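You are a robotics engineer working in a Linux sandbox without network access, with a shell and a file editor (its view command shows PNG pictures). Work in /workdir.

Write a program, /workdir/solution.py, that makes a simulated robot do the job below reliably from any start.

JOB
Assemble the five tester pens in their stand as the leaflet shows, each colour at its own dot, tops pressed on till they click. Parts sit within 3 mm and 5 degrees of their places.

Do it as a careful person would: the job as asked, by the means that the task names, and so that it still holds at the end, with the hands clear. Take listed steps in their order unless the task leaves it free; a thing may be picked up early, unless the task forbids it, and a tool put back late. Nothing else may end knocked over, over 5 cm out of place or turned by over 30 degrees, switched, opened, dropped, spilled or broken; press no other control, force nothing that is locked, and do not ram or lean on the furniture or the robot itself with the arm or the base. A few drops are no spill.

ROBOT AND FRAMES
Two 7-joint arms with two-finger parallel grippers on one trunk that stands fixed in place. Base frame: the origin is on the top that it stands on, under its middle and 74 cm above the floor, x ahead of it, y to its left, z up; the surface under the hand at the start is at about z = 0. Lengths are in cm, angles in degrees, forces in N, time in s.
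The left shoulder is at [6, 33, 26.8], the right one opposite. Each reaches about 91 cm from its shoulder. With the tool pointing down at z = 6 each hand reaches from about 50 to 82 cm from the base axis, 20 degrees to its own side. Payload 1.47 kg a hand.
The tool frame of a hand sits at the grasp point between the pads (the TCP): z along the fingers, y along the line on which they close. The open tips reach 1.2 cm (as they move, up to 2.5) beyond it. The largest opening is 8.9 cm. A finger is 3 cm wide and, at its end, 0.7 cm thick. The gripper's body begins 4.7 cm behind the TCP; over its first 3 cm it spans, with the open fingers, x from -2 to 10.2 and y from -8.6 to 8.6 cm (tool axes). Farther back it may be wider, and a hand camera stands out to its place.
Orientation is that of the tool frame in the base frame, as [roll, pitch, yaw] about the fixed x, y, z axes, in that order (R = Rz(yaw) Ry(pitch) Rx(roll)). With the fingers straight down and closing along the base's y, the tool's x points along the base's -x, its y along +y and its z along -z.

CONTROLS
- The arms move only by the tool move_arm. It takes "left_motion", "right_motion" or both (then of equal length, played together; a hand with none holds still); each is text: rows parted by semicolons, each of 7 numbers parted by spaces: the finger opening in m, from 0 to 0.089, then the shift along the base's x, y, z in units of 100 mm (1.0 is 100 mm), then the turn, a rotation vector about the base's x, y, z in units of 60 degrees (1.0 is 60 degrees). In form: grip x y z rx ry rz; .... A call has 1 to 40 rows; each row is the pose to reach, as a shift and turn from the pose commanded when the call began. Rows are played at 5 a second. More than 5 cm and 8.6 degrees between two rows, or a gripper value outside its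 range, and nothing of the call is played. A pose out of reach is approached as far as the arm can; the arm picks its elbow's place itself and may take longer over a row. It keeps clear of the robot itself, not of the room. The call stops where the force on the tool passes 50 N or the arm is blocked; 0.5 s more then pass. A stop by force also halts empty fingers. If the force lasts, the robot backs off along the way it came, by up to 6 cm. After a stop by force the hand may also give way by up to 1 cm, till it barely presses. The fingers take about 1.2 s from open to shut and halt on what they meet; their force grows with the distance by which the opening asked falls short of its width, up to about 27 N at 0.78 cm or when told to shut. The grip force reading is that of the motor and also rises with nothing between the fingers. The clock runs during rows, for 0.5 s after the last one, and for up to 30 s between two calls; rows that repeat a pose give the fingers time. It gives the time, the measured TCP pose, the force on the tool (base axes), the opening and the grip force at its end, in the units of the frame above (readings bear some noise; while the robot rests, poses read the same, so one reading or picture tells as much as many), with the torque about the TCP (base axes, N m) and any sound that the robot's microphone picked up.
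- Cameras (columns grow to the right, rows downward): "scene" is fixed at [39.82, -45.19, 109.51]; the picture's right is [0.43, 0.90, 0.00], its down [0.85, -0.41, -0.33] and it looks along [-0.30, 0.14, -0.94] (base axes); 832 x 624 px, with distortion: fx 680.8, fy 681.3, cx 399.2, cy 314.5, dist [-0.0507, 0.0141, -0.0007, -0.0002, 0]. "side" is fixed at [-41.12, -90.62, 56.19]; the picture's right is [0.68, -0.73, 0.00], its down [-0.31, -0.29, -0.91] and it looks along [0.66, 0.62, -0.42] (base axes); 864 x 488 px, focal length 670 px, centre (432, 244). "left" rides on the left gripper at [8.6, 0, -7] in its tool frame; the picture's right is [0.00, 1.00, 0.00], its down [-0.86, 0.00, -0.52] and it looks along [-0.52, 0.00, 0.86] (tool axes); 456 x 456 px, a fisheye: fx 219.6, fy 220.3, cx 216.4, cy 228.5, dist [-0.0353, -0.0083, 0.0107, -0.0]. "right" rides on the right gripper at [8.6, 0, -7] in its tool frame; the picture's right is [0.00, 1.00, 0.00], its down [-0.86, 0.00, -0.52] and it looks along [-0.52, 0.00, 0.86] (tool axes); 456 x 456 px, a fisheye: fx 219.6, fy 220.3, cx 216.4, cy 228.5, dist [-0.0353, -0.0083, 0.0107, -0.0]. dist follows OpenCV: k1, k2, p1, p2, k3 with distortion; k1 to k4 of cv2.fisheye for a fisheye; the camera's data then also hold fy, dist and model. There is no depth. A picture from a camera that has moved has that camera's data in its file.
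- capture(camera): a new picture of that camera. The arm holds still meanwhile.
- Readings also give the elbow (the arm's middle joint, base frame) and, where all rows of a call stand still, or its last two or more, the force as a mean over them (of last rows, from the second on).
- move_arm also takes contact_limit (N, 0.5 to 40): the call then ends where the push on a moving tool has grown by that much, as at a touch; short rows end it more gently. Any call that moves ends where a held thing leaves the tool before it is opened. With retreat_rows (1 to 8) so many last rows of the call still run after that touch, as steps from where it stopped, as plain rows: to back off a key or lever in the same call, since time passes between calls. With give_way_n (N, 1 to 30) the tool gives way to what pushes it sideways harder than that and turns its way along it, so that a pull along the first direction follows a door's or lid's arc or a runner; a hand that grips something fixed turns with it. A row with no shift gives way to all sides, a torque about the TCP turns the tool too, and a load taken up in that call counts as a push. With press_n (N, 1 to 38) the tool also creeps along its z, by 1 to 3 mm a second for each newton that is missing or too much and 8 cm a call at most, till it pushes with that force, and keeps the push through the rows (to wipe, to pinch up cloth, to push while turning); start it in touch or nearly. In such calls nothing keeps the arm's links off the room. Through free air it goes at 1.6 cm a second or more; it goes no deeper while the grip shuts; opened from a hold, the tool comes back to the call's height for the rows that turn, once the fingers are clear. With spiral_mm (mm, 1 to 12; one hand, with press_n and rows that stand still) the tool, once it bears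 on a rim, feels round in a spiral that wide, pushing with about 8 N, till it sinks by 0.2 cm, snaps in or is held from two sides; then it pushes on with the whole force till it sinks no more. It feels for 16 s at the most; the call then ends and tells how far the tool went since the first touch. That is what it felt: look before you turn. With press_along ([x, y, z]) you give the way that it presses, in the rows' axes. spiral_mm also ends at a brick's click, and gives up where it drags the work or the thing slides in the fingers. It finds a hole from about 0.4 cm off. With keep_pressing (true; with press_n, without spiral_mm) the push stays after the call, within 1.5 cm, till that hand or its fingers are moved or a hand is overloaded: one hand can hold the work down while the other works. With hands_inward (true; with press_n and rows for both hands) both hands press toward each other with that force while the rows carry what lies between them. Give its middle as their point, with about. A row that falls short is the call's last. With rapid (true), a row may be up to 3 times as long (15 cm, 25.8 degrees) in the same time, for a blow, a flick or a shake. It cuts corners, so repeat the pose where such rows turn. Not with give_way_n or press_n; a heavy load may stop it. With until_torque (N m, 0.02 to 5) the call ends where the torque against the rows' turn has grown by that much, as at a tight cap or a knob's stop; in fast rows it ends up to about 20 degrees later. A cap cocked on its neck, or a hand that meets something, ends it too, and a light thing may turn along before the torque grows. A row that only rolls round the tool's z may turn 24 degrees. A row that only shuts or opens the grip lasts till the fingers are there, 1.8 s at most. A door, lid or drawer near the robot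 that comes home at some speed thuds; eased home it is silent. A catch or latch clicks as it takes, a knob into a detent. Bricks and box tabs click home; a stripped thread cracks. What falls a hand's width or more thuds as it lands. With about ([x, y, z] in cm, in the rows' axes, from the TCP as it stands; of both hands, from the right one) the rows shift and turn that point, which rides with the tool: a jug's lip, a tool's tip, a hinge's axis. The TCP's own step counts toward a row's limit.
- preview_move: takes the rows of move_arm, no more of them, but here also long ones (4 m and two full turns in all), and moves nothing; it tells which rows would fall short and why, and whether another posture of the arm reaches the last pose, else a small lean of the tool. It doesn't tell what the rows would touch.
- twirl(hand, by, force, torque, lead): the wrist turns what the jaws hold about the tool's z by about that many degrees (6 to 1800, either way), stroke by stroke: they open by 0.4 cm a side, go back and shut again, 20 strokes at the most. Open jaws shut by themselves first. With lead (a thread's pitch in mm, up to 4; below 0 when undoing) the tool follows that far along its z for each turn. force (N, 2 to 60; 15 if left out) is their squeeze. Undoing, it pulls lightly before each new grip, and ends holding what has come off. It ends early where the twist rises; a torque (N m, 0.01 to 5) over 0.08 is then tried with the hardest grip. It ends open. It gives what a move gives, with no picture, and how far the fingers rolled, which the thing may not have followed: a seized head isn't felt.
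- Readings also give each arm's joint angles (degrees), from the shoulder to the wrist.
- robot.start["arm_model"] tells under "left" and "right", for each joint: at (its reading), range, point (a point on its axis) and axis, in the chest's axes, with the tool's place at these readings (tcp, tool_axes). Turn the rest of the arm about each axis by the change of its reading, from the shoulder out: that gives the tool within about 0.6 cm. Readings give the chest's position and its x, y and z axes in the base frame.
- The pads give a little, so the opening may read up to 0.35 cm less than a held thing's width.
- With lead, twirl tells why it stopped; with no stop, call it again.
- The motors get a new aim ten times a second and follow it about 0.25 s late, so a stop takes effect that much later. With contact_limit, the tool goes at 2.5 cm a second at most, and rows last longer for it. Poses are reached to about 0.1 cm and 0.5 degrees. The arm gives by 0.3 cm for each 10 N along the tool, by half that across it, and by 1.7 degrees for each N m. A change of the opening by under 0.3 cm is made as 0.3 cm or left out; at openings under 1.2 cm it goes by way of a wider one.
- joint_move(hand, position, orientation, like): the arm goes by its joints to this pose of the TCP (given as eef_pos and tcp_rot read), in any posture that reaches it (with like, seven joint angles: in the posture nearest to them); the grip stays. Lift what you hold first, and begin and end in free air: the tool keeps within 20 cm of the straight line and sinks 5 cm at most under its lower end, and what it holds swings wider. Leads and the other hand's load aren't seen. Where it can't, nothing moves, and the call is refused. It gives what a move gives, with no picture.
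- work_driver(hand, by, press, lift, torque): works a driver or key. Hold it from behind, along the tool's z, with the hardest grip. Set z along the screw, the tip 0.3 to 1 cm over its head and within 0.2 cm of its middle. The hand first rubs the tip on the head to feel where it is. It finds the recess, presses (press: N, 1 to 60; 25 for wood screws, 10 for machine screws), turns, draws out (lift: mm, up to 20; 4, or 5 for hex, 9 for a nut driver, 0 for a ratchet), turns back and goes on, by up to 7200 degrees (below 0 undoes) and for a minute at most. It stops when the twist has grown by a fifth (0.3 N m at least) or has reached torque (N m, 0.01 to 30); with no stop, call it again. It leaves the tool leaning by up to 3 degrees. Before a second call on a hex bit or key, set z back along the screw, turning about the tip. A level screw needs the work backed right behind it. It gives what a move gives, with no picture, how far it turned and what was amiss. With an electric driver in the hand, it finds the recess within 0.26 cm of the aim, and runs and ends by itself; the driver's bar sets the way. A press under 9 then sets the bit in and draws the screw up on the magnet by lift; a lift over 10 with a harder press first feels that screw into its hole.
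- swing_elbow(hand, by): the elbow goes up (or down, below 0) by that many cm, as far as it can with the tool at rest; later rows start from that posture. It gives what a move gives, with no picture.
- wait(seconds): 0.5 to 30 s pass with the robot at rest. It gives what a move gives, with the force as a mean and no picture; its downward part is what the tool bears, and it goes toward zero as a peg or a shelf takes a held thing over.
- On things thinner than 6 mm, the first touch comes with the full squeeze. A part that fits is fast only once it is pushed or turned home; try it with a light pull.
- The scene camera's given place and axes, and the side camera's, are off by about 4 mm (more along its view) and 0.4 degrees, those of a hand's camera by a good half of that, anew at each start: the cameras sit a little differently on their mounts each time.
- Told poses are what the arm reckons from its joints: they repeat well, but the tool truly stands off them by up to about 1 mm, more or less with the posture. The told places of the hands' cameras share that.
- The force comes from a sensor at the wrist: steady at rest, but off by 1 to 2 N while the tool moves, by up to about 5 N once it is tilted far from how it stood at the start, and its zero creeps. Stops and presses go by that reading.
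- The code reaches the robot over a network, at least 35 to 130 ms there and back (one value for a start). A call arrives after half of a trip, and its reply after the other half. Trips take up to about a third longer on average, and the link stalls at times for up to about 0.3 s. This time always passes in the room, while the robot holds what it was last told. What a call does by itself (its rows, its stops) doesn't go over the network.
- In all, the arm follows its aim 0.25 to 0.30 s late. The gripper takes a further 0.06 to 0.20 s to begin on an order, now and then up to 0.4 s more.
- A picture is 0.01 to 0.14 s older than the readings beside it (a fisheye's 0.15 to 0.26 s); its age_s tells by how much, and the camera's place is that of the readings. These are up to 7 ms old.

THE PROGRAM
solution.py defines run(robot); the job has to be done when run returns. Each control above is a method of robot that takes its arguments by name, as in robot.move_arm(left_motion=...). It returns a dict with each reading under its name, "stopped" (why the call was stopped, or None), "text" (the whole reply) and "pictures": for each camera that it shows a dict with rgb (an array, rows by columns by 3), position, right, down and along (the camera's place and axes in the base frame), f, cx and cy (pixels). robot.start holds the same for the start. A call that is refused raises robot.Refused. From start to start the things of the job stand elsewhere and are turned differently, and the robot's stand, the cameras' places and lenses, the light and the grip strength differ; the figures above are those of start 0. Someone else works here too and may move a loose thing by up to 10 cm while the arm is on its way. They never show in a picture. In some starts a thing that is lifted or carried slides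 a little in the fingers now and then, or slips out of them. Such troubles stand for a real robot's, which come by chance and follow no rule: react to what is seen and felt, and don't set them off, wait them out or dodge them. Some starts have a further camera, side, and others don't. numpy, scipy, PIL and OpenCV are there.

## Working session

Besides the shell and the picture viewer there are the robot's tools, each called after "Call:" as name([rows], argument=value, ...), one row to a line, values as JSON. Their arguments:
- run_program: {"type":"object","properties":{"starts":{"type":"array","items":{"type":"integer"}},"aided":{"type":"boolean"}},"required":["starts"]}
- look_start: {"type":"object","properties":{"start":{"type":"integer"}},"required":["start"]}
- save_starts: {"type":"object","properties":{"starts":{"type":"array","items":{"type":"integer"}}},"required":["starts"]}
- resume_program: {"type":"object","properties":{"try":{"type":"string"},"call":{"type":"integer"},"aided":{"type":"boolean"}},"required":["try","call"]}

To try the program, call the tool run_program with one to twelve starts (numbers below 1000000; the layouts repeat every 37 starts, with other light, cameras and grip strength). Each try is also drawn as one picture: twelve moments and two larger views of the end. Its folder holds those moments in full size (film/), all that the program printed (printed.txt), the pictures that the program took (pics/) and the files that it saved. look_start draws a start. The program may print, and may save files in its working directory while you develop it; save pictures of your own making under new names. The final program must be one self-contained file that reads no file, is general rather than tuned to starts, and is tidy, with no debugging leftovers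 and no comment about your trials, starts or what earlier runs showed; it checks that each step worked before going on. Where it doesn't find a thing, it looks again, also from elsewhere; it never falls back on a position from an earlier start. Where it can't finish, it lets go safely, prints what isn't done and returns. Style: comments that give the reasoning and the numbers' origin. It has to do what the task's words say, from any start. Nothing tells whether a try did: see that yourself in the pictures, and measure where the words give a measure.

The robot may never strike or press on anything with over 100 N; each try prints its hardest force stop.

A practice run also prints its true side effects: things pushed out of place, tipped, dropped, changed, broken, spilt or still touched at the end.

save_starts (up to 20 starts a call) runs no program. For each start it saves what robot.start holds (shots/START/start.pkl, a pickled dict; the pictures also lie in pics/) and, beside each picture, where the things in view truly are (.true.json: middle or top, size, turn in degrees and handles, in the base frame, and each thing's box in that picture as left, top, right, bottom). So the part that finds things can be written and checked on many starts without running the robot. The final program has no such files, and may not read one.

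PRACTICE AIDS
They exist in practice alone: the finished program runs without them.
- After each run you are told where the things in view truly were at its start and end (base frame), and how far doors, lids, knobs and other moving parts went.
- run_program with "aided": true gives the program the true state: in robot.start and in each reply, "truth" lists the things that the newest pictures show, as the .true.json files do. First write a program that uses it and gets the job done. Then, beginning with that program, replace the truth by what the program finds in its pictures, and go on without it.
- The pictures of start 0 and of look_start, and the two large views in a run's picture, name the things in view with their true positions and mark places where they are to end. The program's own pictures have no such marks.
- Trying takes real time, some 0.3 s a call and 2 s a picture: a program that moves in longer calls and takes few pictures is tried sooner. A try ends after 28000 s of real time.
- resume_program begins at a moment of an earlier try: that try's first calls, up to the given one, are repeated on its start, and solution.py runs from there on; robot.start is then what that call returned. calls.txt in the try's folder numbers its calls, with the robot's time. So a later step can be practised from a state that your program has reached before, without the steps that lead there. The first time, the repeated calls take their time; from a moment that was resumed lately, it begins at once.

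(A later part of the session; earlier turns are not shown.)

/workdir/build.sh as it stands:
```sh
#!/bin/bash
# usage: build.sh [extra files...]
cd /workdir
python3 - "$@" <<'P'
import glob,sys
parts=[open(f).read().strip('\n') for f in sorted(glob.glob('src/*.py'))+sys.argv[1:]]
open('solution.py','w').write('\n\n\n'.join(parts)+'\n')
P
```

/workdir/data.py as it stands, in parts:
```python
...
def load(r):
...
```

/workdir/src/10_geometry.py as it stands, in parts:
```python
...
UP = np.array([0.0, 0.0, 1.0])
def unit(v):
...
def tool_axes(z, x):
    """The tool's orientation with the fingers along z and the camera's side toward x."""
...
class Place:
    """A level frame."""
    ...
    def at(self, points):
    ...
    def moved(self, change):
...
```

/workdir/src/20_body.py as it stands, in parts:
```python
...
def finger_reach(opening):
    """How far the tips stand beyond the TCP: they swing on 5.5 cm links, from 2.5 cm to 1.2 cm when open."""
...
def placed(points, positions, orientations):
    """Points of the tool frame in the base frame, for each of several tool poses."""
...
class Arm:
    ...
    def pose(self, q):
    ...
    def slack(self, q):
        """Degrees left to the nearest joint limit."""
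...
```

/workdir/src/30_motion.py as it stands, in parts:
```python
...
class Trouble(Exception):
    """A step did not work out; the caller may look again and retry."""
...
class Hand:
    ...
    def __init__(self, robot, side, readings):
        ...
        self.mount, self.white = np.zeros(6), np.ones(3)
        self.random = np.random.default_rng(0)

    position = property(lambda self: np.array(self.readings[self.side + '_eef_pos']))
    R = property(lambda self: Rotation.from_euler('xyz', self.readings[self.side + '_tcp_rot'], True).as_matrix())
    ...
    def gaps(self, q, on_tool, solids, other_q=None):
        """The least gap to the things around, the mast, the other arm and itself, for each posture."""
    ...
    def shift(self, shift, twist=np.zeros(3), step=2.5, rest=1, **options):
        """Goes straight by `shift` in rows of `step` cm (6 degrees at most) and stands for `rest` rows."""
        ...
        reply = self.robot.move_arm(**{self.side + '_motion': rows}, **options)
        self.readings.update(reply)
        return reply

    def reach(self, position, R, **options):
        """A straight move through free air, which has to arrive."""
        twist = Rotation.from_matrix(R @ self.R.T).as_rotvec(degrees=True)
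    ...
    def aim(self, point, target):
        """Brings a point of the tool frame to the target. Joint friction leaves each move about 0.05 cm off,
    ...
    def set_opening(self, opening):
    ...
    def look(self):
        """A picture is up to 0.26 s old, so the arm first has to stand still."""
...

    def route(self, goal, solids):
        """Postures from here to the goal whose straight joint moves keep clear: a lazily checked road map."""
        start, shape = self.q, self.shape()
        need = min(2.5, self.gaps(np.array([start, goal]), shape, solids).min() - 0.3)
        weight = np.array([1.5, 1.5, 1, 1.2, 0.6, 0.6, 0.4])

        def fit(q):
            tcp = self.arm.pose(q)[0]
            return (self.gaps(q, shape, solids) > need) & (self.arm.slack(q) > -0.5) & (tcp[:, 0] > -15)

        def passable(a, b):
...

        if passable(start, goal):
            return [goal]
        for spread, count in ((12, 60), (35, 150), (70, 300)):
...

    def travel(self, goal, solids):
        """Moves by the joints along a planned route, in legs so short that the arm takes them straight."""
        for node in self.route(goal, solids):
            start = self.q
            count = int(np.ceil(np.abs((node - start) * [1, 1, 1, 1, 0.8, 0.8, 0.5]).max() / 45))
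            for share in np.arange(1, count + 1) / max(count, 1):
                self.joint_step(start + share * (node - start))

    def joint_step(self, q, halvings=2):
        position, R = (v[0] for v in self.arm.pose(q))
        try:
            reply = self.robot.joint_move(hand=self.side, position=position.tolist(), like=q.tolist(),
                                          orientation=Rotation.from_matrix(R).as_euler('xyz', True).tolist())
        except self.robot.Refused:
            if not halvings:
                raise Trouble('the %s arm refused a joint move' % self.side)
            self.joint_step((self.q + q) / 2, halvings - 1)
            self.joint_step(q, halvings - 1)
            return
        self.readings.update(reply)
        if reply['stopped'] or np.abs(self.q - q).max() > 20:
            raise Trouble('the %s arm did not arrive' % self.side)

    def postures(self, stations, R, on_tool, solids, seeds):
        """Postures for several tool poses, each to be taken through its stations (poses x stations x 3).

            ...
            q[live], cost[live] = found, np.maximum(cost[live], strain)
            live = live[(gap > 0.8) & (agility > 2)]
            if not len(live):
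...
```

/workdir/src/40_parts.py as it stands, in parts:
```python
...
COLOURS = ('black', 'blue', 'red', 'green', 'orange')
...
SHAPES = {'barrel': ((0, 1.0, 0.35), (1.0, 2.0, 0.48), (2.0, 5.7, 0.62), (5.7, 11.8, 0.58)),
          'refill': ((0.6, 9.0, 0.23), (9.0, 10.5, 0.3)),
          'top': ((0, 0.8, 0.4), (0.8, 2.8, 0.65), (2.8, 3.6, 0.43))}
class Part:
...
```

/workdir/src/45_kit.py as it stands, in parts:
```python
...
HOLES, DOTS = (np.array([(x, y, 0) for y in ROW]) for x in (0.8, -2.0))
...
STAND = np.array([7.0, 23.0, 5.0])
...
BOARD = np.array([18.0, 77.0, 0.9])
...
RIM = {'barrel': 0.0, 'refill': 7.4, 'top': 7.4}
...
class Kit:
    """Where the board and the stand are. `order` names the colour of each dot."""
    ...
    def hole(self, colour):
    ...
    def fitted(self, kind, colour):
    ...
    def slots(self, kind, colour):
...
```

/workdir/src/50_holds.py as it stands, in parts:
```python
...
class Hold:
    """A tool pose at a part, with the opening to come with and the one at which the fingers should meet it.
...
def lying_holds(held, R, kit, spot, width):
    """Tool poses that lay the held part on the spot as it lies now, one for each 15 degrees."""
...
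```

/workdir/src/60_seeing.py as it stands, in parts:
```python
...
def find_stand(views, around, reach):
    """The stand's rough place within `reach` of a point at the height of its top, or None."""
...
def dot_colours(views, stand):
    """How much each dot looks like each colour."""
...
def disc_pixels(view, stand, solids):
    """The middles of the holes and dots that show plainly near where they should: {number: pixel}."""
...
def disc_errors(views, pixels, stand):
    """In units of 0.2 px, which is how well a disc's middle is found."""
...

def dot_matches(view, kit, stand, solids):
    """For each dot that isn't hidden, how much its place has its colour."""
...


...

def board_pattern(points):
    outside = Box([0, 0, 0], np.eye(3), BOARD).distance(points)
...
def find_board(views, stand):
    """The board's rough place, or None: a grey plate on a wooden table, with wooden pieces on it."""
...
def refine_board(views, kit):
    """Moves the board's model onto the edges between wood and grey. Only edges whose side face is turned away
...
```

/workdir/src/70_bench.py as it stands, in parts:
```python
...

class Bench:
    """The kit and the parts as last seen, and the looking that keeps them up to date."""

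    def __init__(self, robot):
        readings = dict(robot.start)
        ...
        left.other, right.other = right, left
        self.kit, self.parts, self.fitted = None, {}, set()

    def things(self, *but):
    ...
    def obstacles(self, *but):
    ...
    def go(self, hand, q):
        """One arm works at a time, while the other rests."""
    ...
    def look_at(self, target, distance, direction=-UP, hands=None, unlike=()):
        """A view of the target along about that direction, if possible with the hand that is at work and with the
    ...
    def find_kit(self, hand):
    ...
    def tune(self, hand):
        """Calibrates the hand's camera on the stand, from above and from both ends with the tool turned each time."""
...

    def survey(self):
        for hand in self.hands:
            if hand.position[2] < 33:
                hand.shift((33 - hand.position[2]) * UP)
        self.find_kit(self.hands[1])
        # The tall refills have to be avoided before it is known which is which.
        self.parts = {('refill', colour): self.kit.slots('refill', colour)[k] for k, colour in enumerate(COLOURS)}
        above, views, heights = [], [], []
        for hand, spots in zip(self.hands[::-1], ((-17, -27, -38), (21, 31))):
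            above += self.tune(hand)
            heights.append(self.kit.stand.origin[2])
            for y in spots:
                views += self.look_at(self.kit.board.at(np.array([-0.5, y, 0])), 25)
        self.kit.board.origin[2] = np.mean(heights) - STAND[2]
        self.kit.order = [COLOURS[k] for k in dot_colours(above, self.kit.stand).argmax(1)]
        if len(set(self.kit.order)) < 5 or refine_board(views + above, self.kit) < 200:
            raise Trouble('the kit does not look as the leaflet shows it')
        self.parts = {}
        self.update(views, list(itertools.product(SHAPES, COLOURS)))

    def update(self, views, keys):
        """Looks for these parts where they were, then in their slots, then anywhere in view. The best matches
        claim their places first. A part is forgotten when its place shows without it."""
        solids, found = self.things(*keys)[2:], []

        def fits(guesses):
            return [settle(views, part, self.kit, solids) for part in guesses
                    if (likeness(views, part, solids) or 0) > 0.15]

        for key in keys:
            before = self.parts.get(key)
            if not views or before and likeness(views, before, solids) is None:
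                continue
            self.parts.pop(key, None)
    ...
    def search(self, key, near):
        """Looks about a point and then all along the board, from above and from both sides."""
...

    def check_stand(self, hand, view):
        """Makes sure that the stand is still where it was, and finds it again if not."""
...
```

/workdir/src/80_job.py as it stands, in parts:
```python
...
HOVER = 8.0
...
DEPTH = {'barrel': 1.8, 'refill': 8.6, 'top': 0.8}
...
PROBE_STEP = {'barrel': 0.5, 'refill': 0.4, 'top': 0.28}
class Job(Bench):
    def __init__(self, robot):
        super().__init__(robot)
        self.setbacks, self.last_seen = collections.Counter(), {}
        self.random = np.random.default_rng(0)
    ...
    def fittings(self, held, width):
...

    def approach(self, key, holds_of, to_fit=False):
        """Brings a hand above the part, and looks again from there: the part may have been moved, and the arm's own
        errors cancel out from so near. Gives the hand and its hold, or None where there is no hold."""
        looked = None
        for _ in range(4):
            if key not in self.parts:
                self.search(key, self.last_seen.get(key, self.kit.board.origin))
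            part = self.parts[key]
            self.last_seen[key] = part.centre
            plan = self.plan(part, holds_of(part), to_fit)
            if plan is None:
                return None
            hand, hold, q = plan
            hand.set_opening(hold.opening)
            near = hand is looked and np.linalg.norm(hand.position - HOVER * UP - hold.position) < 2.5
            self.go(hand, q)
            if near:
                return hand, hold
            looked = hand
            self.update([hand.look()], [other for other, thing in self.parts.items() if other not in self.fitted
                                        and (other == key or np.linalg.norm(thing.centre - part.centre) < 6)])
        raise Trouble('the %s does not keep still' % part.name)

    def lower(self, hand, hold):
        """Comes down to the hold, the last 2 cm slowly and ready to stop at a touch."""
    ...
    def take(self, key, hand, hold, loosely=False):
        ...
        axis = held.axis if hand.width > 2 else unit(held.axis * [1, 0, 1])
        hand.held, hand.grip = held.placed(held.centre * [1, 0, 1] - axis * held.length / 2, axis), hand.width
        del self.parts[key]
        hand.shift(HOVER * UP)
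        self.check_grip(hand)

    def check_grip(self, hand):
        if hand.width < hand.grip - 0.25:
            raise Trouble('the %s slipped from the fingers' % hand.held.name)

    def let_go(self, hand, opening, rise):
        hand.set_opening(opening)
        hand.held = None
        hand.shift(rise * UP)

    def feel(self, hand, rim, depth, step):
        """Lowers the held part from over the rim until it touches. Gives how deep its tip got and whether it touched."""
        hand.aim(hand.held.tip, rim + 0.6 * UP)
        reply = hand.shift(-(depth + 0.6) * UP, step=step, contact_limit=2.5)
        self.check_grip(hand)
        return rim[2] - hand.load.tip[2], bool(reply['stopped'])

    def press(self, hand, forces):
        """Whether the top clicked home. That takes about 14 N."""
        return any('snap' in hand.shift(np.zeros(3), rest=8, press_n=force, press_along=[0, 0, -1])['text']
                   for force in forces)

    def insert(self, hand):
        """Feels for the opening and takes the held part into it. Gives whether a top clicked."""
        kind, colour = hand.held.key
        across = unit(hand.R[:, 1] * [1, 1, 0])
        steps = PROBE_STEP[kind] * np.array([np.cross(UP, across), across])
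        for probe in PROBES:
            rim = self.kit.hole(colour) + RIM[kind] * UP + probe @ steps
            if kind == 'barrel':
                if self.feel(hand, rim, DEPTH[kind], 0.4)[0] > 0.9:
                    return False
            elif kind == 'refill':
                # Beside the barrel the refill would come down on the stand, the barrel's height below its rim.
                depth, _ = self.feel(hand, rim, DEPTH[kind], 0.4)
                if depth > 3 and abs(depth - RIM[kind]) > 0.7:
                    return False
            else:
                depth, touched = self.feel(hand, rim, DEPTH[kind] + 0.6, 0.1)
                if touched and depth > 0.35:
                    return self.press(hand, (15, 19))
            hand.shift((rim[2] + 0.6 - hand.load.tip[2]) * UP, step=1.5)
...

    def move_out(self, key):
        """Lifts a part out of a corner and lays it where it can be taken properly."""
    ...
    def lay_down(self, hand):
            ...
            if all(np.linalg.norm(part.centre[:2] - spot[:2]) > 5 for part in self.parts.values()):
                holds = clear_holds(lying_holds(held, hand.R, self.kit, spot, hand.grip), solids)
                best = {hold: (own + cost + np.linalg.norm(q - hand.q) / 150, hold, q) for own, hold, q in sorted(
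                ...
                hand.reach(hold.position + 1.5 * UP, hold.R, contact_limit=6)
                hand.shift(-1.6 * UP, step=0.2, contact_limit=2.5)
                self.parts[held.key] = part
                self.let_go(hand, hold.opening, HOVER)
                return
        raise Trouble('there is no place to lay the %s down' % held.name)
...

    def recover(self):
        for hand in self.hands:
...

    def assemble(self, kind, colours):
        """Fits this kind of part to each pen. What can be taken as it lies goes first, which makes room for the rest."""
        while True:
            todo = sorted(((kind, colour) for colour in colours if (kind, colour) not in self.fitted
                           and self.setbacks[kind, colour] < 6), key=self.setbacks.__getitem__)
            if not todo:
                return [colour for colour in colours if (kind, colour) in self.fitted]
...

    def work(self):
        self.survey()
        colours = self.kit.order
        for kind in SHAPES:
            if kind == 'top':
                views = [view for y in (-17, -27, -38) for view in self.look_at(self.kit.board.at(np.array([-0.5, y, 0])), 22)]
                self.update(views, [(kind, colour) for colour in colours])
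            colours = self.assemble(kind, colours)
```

View /workdir/v/a.png

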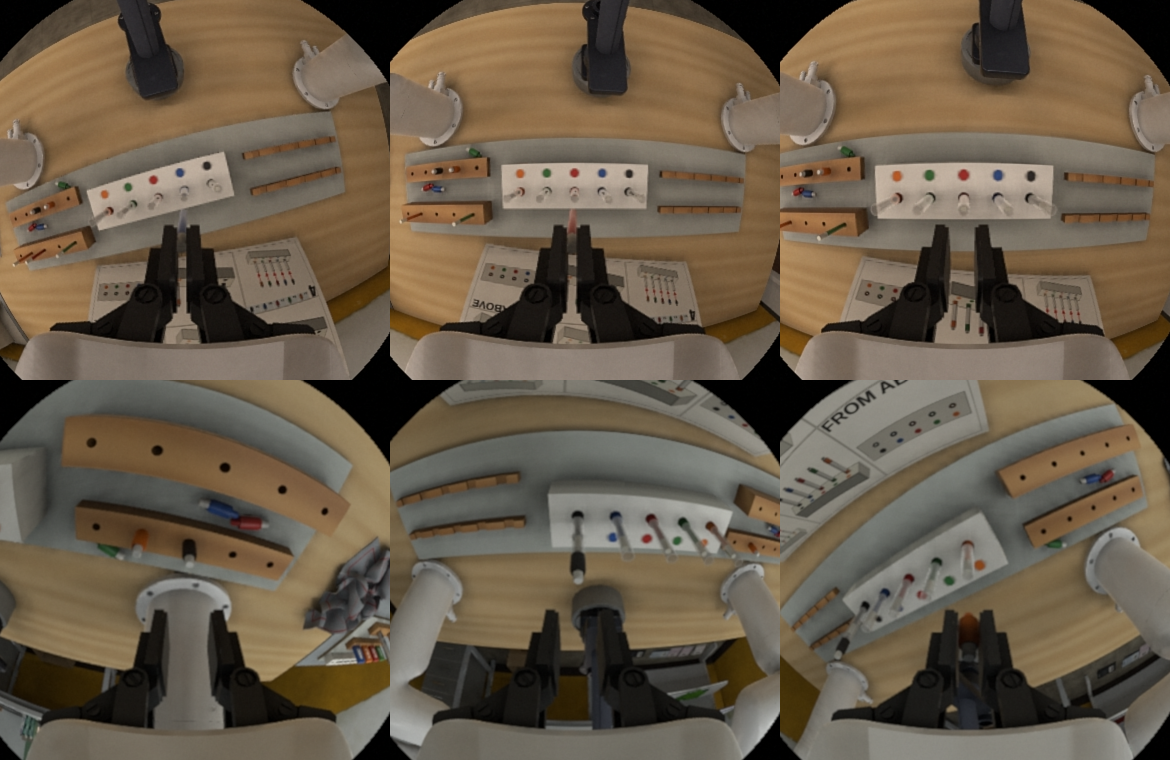

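```bash
cd /workdir; python3 - <<'E'
p='/workdir/src/30_motion.py';s=open(p).read()
s=s.replace("""        self.random = np.random.default_rng(0)

    position""","""        self.random, self.heard = np.random.default_rng(0), ''

    position""")
s=s.replace("""        self.readings.update(reply)
        return reply

    def reach""","""        self.readings.update(reply)
        self.heard += ' '.join(line for line in reply['text'].splitlines() if line.startswith('heard'))
        return reply

    def reach""")
s=s.replace('''    def route(self, goal, solids):
        """Postures from here to the goal whose straight joint moves keep clear: a lazily checked road map."""
        start, shape = self.q, self.shape()
        need = min(2.5, self.gaps(np.array([start, goal]), shape, solids).min() - 0.3)
        weight = np.array([1.5, 1.5, 1, 1.2, 0.6, 0.6, 0.4])

        def fit(q):
            tcp = self.arm.pose(q)[0]
            return (self.gaps(q, shape, solids) > need) & (self.arm.slack(q) > -0.5) & (tcp[:, 0] > -15)
''','''    def route(self, goal, solids, detour):
        """Postures from here to the goal whose straight joint moves keep clear: a lazily checked road map.
        It also goes round singular postures, where the robot refuses joint moves."""
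        start, shape = self.q, self.shape()
        need = min(2.5, self.gaps(np.array([start, goal]), shape, solids).min() - 0.3)
        agility = min(3.5, 0.85 * self.arm.agility(np.array([start, goal])).min())
        weight = np.array([1.5, 1.5, 1, 1.2, 0.6, 0.6, 0.4])

        def fit(q):
            return ((self.gaps(q, shape, solids) > need) & (self.arm.agility(q) > agility)
                    & (self.arm.slack(q) > -0.5) & (self.arm.pose(q)[0][:, 0] > -15))
''')
s=s.replace("        if passable(start, goal):\n","        if not detour and passable(start, goal):\n")
a=s.index("    def travel");b=s.index("    def postures")
s=s[:a]+'''    def travel(self, goal, solids):
        """Moves by the joints along a planned route, in legs so short that the arm takes them straight.
        Where a leg is refused or ends in another posture, a new route with shorter legs is planned from there."""
        for attempt, longest in enumerate((45, 25, 15, 15, 45)):
            nodes = [self.q] + self.route(goal, solids, detour=attempt > 1)
            legs = [a + share * (b - a) for a, b in zip(nodes, nodes[1:]) for share in np.linspace(
                0, 1, 1 + int(np.ceil(np.abs((b - a) * [1, 1, 1, 1, 0.8, 0.8, 0.5]).max() / longest - 0.01)))[1:]]
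            if all(self.joint_step(q) for q in legs):
                return
        raise Trouble('the %s arm did not arrive' % self.side)

    def joint_step(self, q):
        position, R = (v[0] for v in self.arm.pose(q))
        try:
            reply = self.robot.joint_move(hand=self.side, position=position.tolist(), like=q.tolist(),
                                          orientation=Rotation.from_matrix(R).as_euler('xyz', True).tolist())
        except self.robot.Refused:
            return False
        self.readings.update(reply)
        if reply['stopped']:
            raise Trouble('the %s arm was stopped on its way' % self.side)
        return np.abs(self.q - q).max() < 20

'''+s[b:]
s=s.replace("live = live[(gap > 0.8) & (agility > 2)]","live = live[(gap > 0.8) & (agility > 3)]")
open(p,'w').write(s)

p='/workdir/src/60_seeing.py';s=open(p).read()
a=s.index("def dot_matches");b=s.index("def board_pattern")
s=s[:a]+'''def locate_stand(view, kit, rough, solids):
    """The stand's exact place near a rough one, from one calibrated view. None unless three discs show there,
    two of them dots of the right colours."""
    pixels = rough and disc_pixels(view, rough, solids)
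    if not pixels or len(pixels) < 3:
        return None
    fit = least_squares(lambda x: disc_errors([view], [pixels], rough.moved(np.insert(x, 2, 0))), np.zeros(3),
                        loss='soft_l1', f_scale=2)
    stand = rough.moved(np.insert(fit.x, 2, 0))
    colours = dot_colours([view], stand)[range(5), [COLOURS.index(colour) for colour in kit.order]]
    return stand if np.count_nonzero(colours > 0.4) >= 2 and np.median(np.abs(fit.fun)) < 4 else None


'''+s[b:]
open(p,'w').write(s)

p='/workdir/src/70_bench.py';s=open(p).read()
a=s.index("    def survey");b=s.index("    def update")
s=s[:a]+'''    def survey(self):
        for hand in self.hands:
            if hand.position[2] < 33:
                hand.shift((33 - hand.position[2]) * UP)
        self.find_kit(self.hands[1])
        # The tall refills have to be avoided before it is known which is which.
        self.parts = {('refill', colour): self.kit.slots('refill', colour)[k] for k, colour in enumerate(COLOURS)}
        above, views, heights = [], [], []
        for hand, end in zip(self.hands[::-1], BOARD_ENDS):
            above += self.tune(hand)
            heights.append(self.kit.stand.origin[2])
            views += self.look_along(end)
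        self.kit.board.origin[2] = np.mean(heights) - STAND[2]
        self.kit.order = [COLOURS[k] for k in dot_colours(above, self.kit.stand).argmax(1)]
        if len(set(self.kit.order)) < 5 or refine_board(views + above, self.kit) < 200:
            raise Trouble('the kit does not look as the leaflet shows it')
        self.parts = {}
        self.update(views, PARTS)

    def look_along(self, places):
        return [view for y in places for view in self.look_at(self.kit.board.at(np.array([-0.5, y, 0])), 24)]

    def review(self):
        """Looks over the whole board again, which slides at a push of some 5 N."""
        views = self.look_along(BOARD_ENDS[1][::-1] + (0,) + BOARD_ENDS[0])
        rough = find_board(views, self.kit.stand)
        if rough and np.linalg.norm((rough.at(BOARD / 2) - self.kit.board.at(BOARD / 2))[:2]) > 1.5:
            self.kit.board = Place([*rough.origin[:2], self.kit.board.origin[2]], rough.yaw)
        refine_board(views, self.kit)
        self.update(views, [key for key in PARTS if key not in self.fitted])
        self.doubtful = False

'''+s[b:]
a=s.index("    def check_stand")
s=s[:a]+'''    def check_stand(self, hand):
        """Makes sure that the stand is still where it was, and finds it again if not. Gives whether that showed from
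        where the hand is. Places found by one arm differ by up to 0.25 cm from posture to posture."""
        before, solids = self.kit.stand, self.things()[3:] + (hand.load.solids() if hand.held else [])

        def unmoved(stand):
            return stand and np.linalg.norm(stand.at(HOLES) - before.at(HOLES), axis=1).max() < 0.35

        if unmoved(locate_stand(hand.look(), self.kit, before, solids)):
            return True
        for direction in ([0.3, 0, -1], [0.3, 0.5, -1], [0.3, -0.5, -1], [0, 0, -1]):
            for view in self.look_at(before.origin, 26, before.axes @ direction, [hand]):
                stand = (locate_stand(view, self.kit, before, solids)
                         or locate_stand(view, self.kit, find_stand([view], before.origin, 12), ()))
                if stand and not unmoved(stand):
                    self.kit.stand, self.doubtful = stand, True
                    self.parts.update({key: self.kit.fitted(*key) for key in self.fitted})
                if stand:
                    return False
        raise Trouble('the stand is not to be seen')
'''
s=s.replace("self.kit, self.parts, self.fitted = None, {}, set()","self.kit, self.parts, self.fitted, self.doubtful = None, {}, set(), False")
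s=s.replace("\n\n\nclass Bench:","\n# Places along the board over which the right and the left hand look.\nBOARD_ENDS = (-17, -27, -38), (21, 31)\nPARTS = list(itertools.product(SHAPES, COLOURS))\n\n\nclass Bench:")
open(p,'w').write(s)

p='/workdir/src/80_job.py';s=open(p).read()
a=s.index("    def approach");b=s.index("    def lower")
s=s[:a]+'''    def approach(self, key, holds_of, to_fit=False):
        """Brings a hand above the part, and looks again from there: the part may have been moved, and the arm's own
        errors cancel out from so near. Gives the hand and its hold, or None where there is no hold."""
        looked = None
        for _ in range(4):
            if key not in self.parts:
                self.search(key, self.last_seen.get(key, self.kit.board.origin))
            part = self.parts[key]
            self.last_seen[key] = part.centre
            plan = self.plan(part, holds_of(part), to_fit)
            if plan is None:
                return None
            hand, hold, q = plan
            hand.set_opening(hold.opening)
            self.go(hand, q)
            if looked and looked[0] is hand and np.linalg.norm(part.centre - looked[1]) < 1:
                return hand, hold
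            looked = hand, part.centre
            self.update([hand.look()], [other for other, thing in self.parts.items() if other not in self.fitted
                                        and (other == key or np.linalg.norm(thing.centre - part.centre) < 6)])
        raise Trouble('the %s does not keep still' % part.name)

'''+s[b:]
s=s.replace("""        hand.held, hand.grip = held.placed(held.centre * [1, 0, 1] - axis * held.length / 2, axis), hand.width
        del self.parts[key]
""","""        hand.held = held.placed(held.centre * [1, 0, 1] - axis * held.length / 2, axis)
        hand.grip, hand.heard = (0.55 if loosely else hand.width), ''
        self.taken = hold
        del self.parts[key]
""")
a=s.index("    def check_grip");b=s.index("    def move_out")
s=s[:a]+'''    def check_grip(self, hand):
        if hand.width < hand.grip - 0.25:
            part, hand.held = hand.load, None
            self.last_seen[part.key], self.doubtful = part.centre, True
            raise Trouble('the %s slipped from the fingers' % part.name)

    def let_go(self, hand, part, opening, rise):
        hand.set_opening(opening)
        hand.held, self.parts[part.key] = None, part
        hand.shift(rise * UP)

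    def feel(self, hand, rim, depth, step):
        """Lowers the held part from over the rim until it touches. Gives how deep its tip got and whether it touched."""
        hand.aim(hand.held.tip, rim + 0.6 * UP)
        reply = hand.shift(-(depth + 0.6) * UP, step=step, contact_limit=2.5)
        self.check_grip(hand)
        return rim[2] - hand.load.tip[2], bool(reply['stopped'])

    def press(self, hand, forces):
        """Whether the top clicked home. That takes about 14 N."""
        for force in forces:
            if 'snap' not in hand.heard:
                hand.shift(np.zeros(3), rest=8, press_n=force, press_along=[0, 0, -1])
        return 'snap' in hand.heard

    def insert(self, hand):
        """Feels for the opening and takes the held part into it."""
        kind, colour = hand.held.key
        across = unit(hand.R[:, 1] * [1, 1, 0])
        steps = PROBE_STEP[kind] * np.array([np.cross(UP, across), across])
        for probe in PROBES:
            rim = self.kit.hole(colour) + RIM[kind] * UP + probe @ steps
            if kind == 'barrel':
                if self.feel(hand, rim, DEPTH[kind], 0.4)[0] > 0.9:
                    return
            elif kind == 'refill':
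                # Beside the barrel the refill would come down on the stand, 7.4 cm below the rim.
                if self.feel(hand, rim, DEPTH[kind], 0.4)[0] > 8:
                    return
            else:
                depth, touched = self.feel(hand, rim, DEPTH[kind] + 0.6, 0.1)
                if touched and depth > 0.35:
                    return
            hand.shift((rim[2] + 0.6 - hand.load.tip[2]) * UP, step=1.5)
        self.upright.discard(colour)
        raise Trouble('the %s found no way in' % hand.held.name)

    def carry(self, hand, width):
        """Brings the held part over its place, and gives the tool's pose for it at full depth."""
        goal, q = self.nearest(hand, self.fittings(hand.held, width), DEPTH[hand.held.kind] + 5, self.obstacles())
        self.go(hand, q)
        self.check_grip(hand)
        return goal

    def fit(self, key):
        kind, colour = key
        if kind != 'barrel' and colour not in self.upright:
            self.straighten(colour)
        found = self.approach(key, square_holds, to_fit=True)
        if not found:
            return False
        hand, hold = found
        self.take(key, hand, hold)
        goal = self.carry(hand, hold.width)
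        if not self.check_stand(hand):
            goal = self.carry(hand, hold.width)
        hand.reach(goal.position + (DEPTH[kind] + 0.6) * UP, goal.R, contact_limit=6)
        self.insert(hand)
        clicked = kind == 'top' and self.press(hand, (15, 19))
        if kind == 'barrel':
            # Its shoulder catches on the hole's edge while it is gripped; it slides home between loosened pads.
            hand.set_opening(hold.width + 0.3)
        elif kind == 'top':
            hand.shift(0.3 * UP)
        self.let_go(hand, self.kit.fitted(*key), hold.width + 0.8, 7)
        self.confirm(key, hand, clicked)
        self.fitted.add(key)
        return True

    def confirm(self, key, hand, clicked):
        view = hand.look()

    def from_above(self, colour, height, sides, opening):
        """Brings a hand over a pen, for its fingertips to come straight down to that height over the stand."""
        barrel = self.kit.fitted('barrel', colour)
        position = self.kit.hole(colour) + (height + finger_reach(opening)) * UP
        holds = [Hold(barrel, position, tool_axes(-UP, side), opening, opening, 0) for side in sides]
        solids = self.obstacles(*itertools.product(SHAPES, [colour]))
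        options = [(cost + np.linalg.norm(q - hand.q) / 150 + 1.5 * (not hand.other.parked), hand, hold, q)
                   for hand in self.hands for cost, hold, q in self.reachable(hand, holds, 5, solids)]
        if not options:
            raise Trouble('neither hand gets over the %s pen' % colour)
        _, hand, hold, q = min(options, key=lambda option: option[0])
        hand.set_opening(opening)
        self.go(hand, q)
        return hand, hold

    def straighten(self, colour):
        """A barrel may lean by 5 degrees in its hole, 0.8 cm at the rim, and is too clear to see which way.
        Closing the fingers on its rim, across the row and then along it, stands it up."""
        width = 2 * SHAPES['barrel'][-1][2]
        for side in self.kit.stand.axes.T[1::-1]:
            hand, hold = self.from_above(colour, RIM['top'] - 1.2, (side, -side), width + 2.1)
            self.lower(hand, hold)
            hand.set_opening(width - 0.4)
            found = hand.width > width - 0.25
            hand.set_opening(width + 1)
            hand.shift(5 * UP)
            if not found:
                raise Trouble('the %s barrel is not in its hole' % colour)
        self.upright.add(colour)

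'''+s[b:]
s=s.replace("""                hand.shift(-1.6 * UP, step=0.2, contact_limit=2.5)
                self.parts[held.key] = part
                self.let_go(hand, hold.opening, HOVER)
""","""                hand.shift(-1.6 * UP, step=0.2, contact_limit=2.5)
                self.let_go(hand, part, hand.width + 1, HOVER)
""")
s=s.replace("lying_holds(held, hand.R, self.kit, spot, hand.grip)","lying_holds(held, hand.R, self.kit, spot, hand.width)")
a=s.index("    def recover");b=s.index("    def assemble")
s=s[:a]+'''    def put_back(self, hand):
        """Sets the held part down as it was taken."""
        hold = self.taken
        _, q = self.nearest(hand, [hold], HOVER, self.obstacles())
        self.go(hand, q)
        hand.reach(hold.position + 5 * UP, hold.R, contact_limit=6)
        hand.aim(np.zeros(3), hold.position + 5 * UP)
        hand.shift(hold.position - hand.position, step=0.4, contact_limit=2.5)
        self.let_go(hand, hold.part, max(hold.opening, hand.width + 0.6), HOVER)

    def recover(self):
        """Gets the hands clear and empty."""
        for hand in self.hands:
            if not hand.parked and hand.position[2] < 20:
                hand.shift(min(20 - hand.position[2], HOVER) * UP, contact_limit=8)
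            if hand.held:
                self.put_back(hand)

'''+s[b:]
s=s.replace("""        while True:
            todo =""","""        while True:
            if self.doubtful:
                self.review()
            todo =""")
a=s.index("    def work")
s=s[:a]+'''    def work(self):
        self.survey()
        colours = self.assemble('barrel', self.kit.order)
        for colour in colours[::-1]:
            self.straighten(colour)
        colours = self.assemble('refill', colours)
        self.update(self.look_along(BOARD_ENDS[0]), [('top', colour) for colour in colours])
        self.assemble('top', colours)
'''
s=s.replace("self.setbacks, self.last_seen = collections.Counter(), {}","self.setbacks, self.last_seen, self.upright, self.taken = collections.Counter(), {}, set(), None")
open(p,'w').write(s)
E
cat > dbg.py <<'E'
import pickle,time,traceback,inspect
np.set_printoptions(precision=2,suppress=True,linewidth=170)
class Spy:
    def __init__(s,r): s.r=r; s.start=r.start; s.Refused=r.Refused; s.log=[]; s.n=0; s.truth={}; s.v=False; s.last=None; s.all=[]
    def __getattr__(s,name):
        def f(**k):
            s.n+=1
            try: L=getattr(s.r,name)(**k)
            except s.r.Refused as e:
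                h=[h for h in JOB.hands if h.side==k.get('hand')]
                print('  #%d'%s.n,name,'REFUSED',*([h[0].q.round(),np.round(k['like']),h[0].arm.agility(np.array([h[0].q,k['like']]))] if h else [str(e)[:150]]));raise
            if name=='capture': s.truth={t['name'].replace('pen ','').replace('bare ',''):t for t in L.get('truth',[])}
            elif name!='wait':
                h=k.get('hand') or ('left' if 'left_motion' in k else 'right')
                ex=[l for l in L['text'].split('\n') if not l.startswith(('left','right','chest','time','head'))]
                s.last=' '.join(map(str,['  #%d'%s.n,name[:4],h[0],L[h+'_eef_pos'],'F',L[h+'_force'],'w',L[h+'_width'],[e[:110] for e in ex]]))
                s.all.append(s.last+' '+inspect.stack()[2].function+' '+inspect.stack()[3].function+' '+str(L[h+'_joint angles']))
                if name=='joint_move' and np.abs(np.array(L[h+'_joint angles'])-k['like']).max()>12: print('  #%d other posture'%s.n,np.round(k['like']),np.round(L[h+'_joint angles']))
                if s.v or [l for l in ex if l!='heard: snap' and 'changed by as much' not in l]: print(s.last)
            return L
        return f
def wrap(cls,name,after=None,before=None):
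    old=getattr(cls,name)
    def f(self,*a,**k):
        if before: before(self,*a,**k)
        r=old(self,*a,**k)
        if after: after(self,r,*a,**k)
        return r
    setattr(cls,name,f)
def off(part):
    t=SPY.truth.get(part.name)
    return '?' if t is None else '%s tilt %d'%(np.array(t['centre'])-part.centre,t['tilt'])
def on_look(hand,view):
    tag=inspect.stack()[2].function
    SPY.log.append(dict(n=SPY.n,tag=tag,side=hand.side,picture=view.picture,position=hand.position,R=hand.R,width=hand.width,mount=hand.mount,white=hand.white,truth=SPY.truth,held=hand.held and (hand.held.key,hand.held.tip,hand.held.axis),
       parts={k:(p.tip,p.axis) for k,p in JOB.parts.items()},cur=CUR[0],order=JOB.kit and JOB.kit.order,kit=JOB.kit and (JOB.kit.board.origin.copy(),JOB.kit.board.yaw,JOB.kit.stand.origin.copy(),JOB.kit.stand.yaw)))
    if hand.held:
        t=SPY.truth.get(hand.held.name)
        if t:
            e=(np.array(t['centre'])-hand.load.centre)@hand.R
            if np.linalg.norm(e)>.33 or abs(t['tilt']-np.degrees(np.arccos(abs(hand.load.axis[2]))))>3: print('  #%d'%SPY.n,'HELD off',hand.held.name,e,'tilt',t['tilt'])
    for k in JOB.fitted:
        p=JOB.parts[k];t=SPY.truth.get(p.name)
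        if t and k[0]!='refill':
            bad=t['tilt']>1 or np.linalg.norm(np.array(t['centre'])-p.centre)>.33
            if bad!=(k in BAD): BAD.symmetric_difference_update([k]);print('  #%d'%SPY.n,'LEANS' if bad else 'straight',p.name,off(p))
CUR=[None];BAD=set();BEFORE={}
def on_take(job,key,hand,hold,**k):
    CUR[0]=key;t=SPY.truth.get(job.parts[key].name)
    if key[0]!='barrel' and not job.parts[key].upright or t and np.linalg.norm(t['centre']-job.parts[key].centre)>.25:
        print('#%d'%SPY.n,'take',*key,hand.side[0],np.array(hold.style),'cost %.1f'%hold.cost,'op %.1f'%hold.opening,off(job.parts[key]))
def on_update(j,r,views,keys):
    for k in keys:
        a,b=BEFORE.get(k),j.parts.get(k)
        if a and b is None: print('  #%d LOST'%SPY.n,*k)
        elif a and len(BEFORE)>5 and (np.linalg.norm(a.centre-b.centre)>.5 or a.axis@b.axis<.9): print('  #%d MOVED'%SPY.n,*k,b.centre-a.centre,'dot %.1f'%(a.axis@b.axis),off(b))
def hooks():
    wrap(Hand,'look',on_look);wrap(Job,'take',before=on_take)
    wrap(Job,'feel',lambda j,r,*a:FEEL.append('%.2f%s'%(r[0],'*' if r[1] else '')))
    wrap(Job,'insert',lambda j,r,*a:len(FEEL)>1 and print('  #%d feel'%SPY.n,CUR[0],*FEEL),lambda *a:FEEL.clear())
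    wrap(Job,'press',lambda j,r,*a:r or print('  #%d NO SNAP'%SPY.n,CUR[0],*FEEL))
    wrap(Job,'survey',lambda j,r:len(j.parts)<15 and print('#%d'%SPY.n,'survey misses',[k for k in PARTS if k not in j.parts]))
    wrap(Job,'check_stand',lambda j,r,*a:j.doubtful and print('  STAND relocated',j.kit.stand.origin,j.kit.stand.yaw))
    wrap(Job,'search',before=lambda j,k,n:print('  #%d search'%SPY.n,k))
    wrap(Job,'update',on_update,lambda j,*a:(BEFORE.clear(),BEFORE.update(j.parts)))
    wrap(Job,'assemble',before=lambda j,k,c:dump(j,k))
    wrap(Job,'nudge',before=lambda j,k:dump(j,'nudge'))
    wrap(Job,'recover',before=lambda j:print(SPY.last,*FEEL))
    wrap(Job,'review',before=lambda j:print('  #%d review'%SPY.n))
    wrap(Job,'lay_down',before=lambda j,h:print('  grip %.2f'%h.width))
DUMPED=set()
def dump(j,tag):
    if tag in DUMPED: return
    DUMPED.add(tag);tag in ('top','nudge') and print('#%d'%SPY.n,'stage',tag)
    k=j.kit
    pickle.dump(dict(n=SPY.n,board=(k.board.origin,k.board.yaw),stand=(k.stand.origin,k.stand.yaw),order=k.order,parts={a:(p.tip,p.axis) for a,p in j.parts.items()},fitted=j.fitted,upright=j.upright,
      hands=[(h.mount,h.white,h.opening) for h in j.hands],start={a:SPY.start[a] for a in ('arm_model','chest position')}),open('state_%s.pkl'%tag,'wb'))
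def restore(robot,path):
    global SPY,JOB
    d=pickle.load(open(path,'rb'));SPY=Spy(robot);SPY.n=d['n'];SPY.start=dict(robot.start,**d['start']);hooks();j=JOB=Job(SPY)
    j.kit=Kit(Place(*d['board']),Place(*d['stand']),d['order']);j.parts={a:Part(*a,*v) for a,v in d['parts'].items()};j.fitted=d['fitted'];j.upright=d.get('upright',set(COLOURS))
    for h,(m,w,o) in zip(j.hands,d['hands']): h.mount,h.white,h.opening=m,w,o
    return j
def finish(f):
    try: f()
    except Exception: print(traceback.format_exc()[-900:])
    print('END missing',[k for k in PARTS if k not in JOB.fitted],'cpu %d'%time.process_time())
    pickle.dump(SPY.log,open('log.pkl','wb'));open('all.txt','w').write('\n'.join(SPY.all))
FEEL=[]
def run(robot):
    global SPY,JOB
    SPY=Spy(robot);hooks();JOB=Job(SPY)
    finish(JOB.work)
E
./build.sh dbg.py; python3 -c "import solution"
```

```text
(no output)
```

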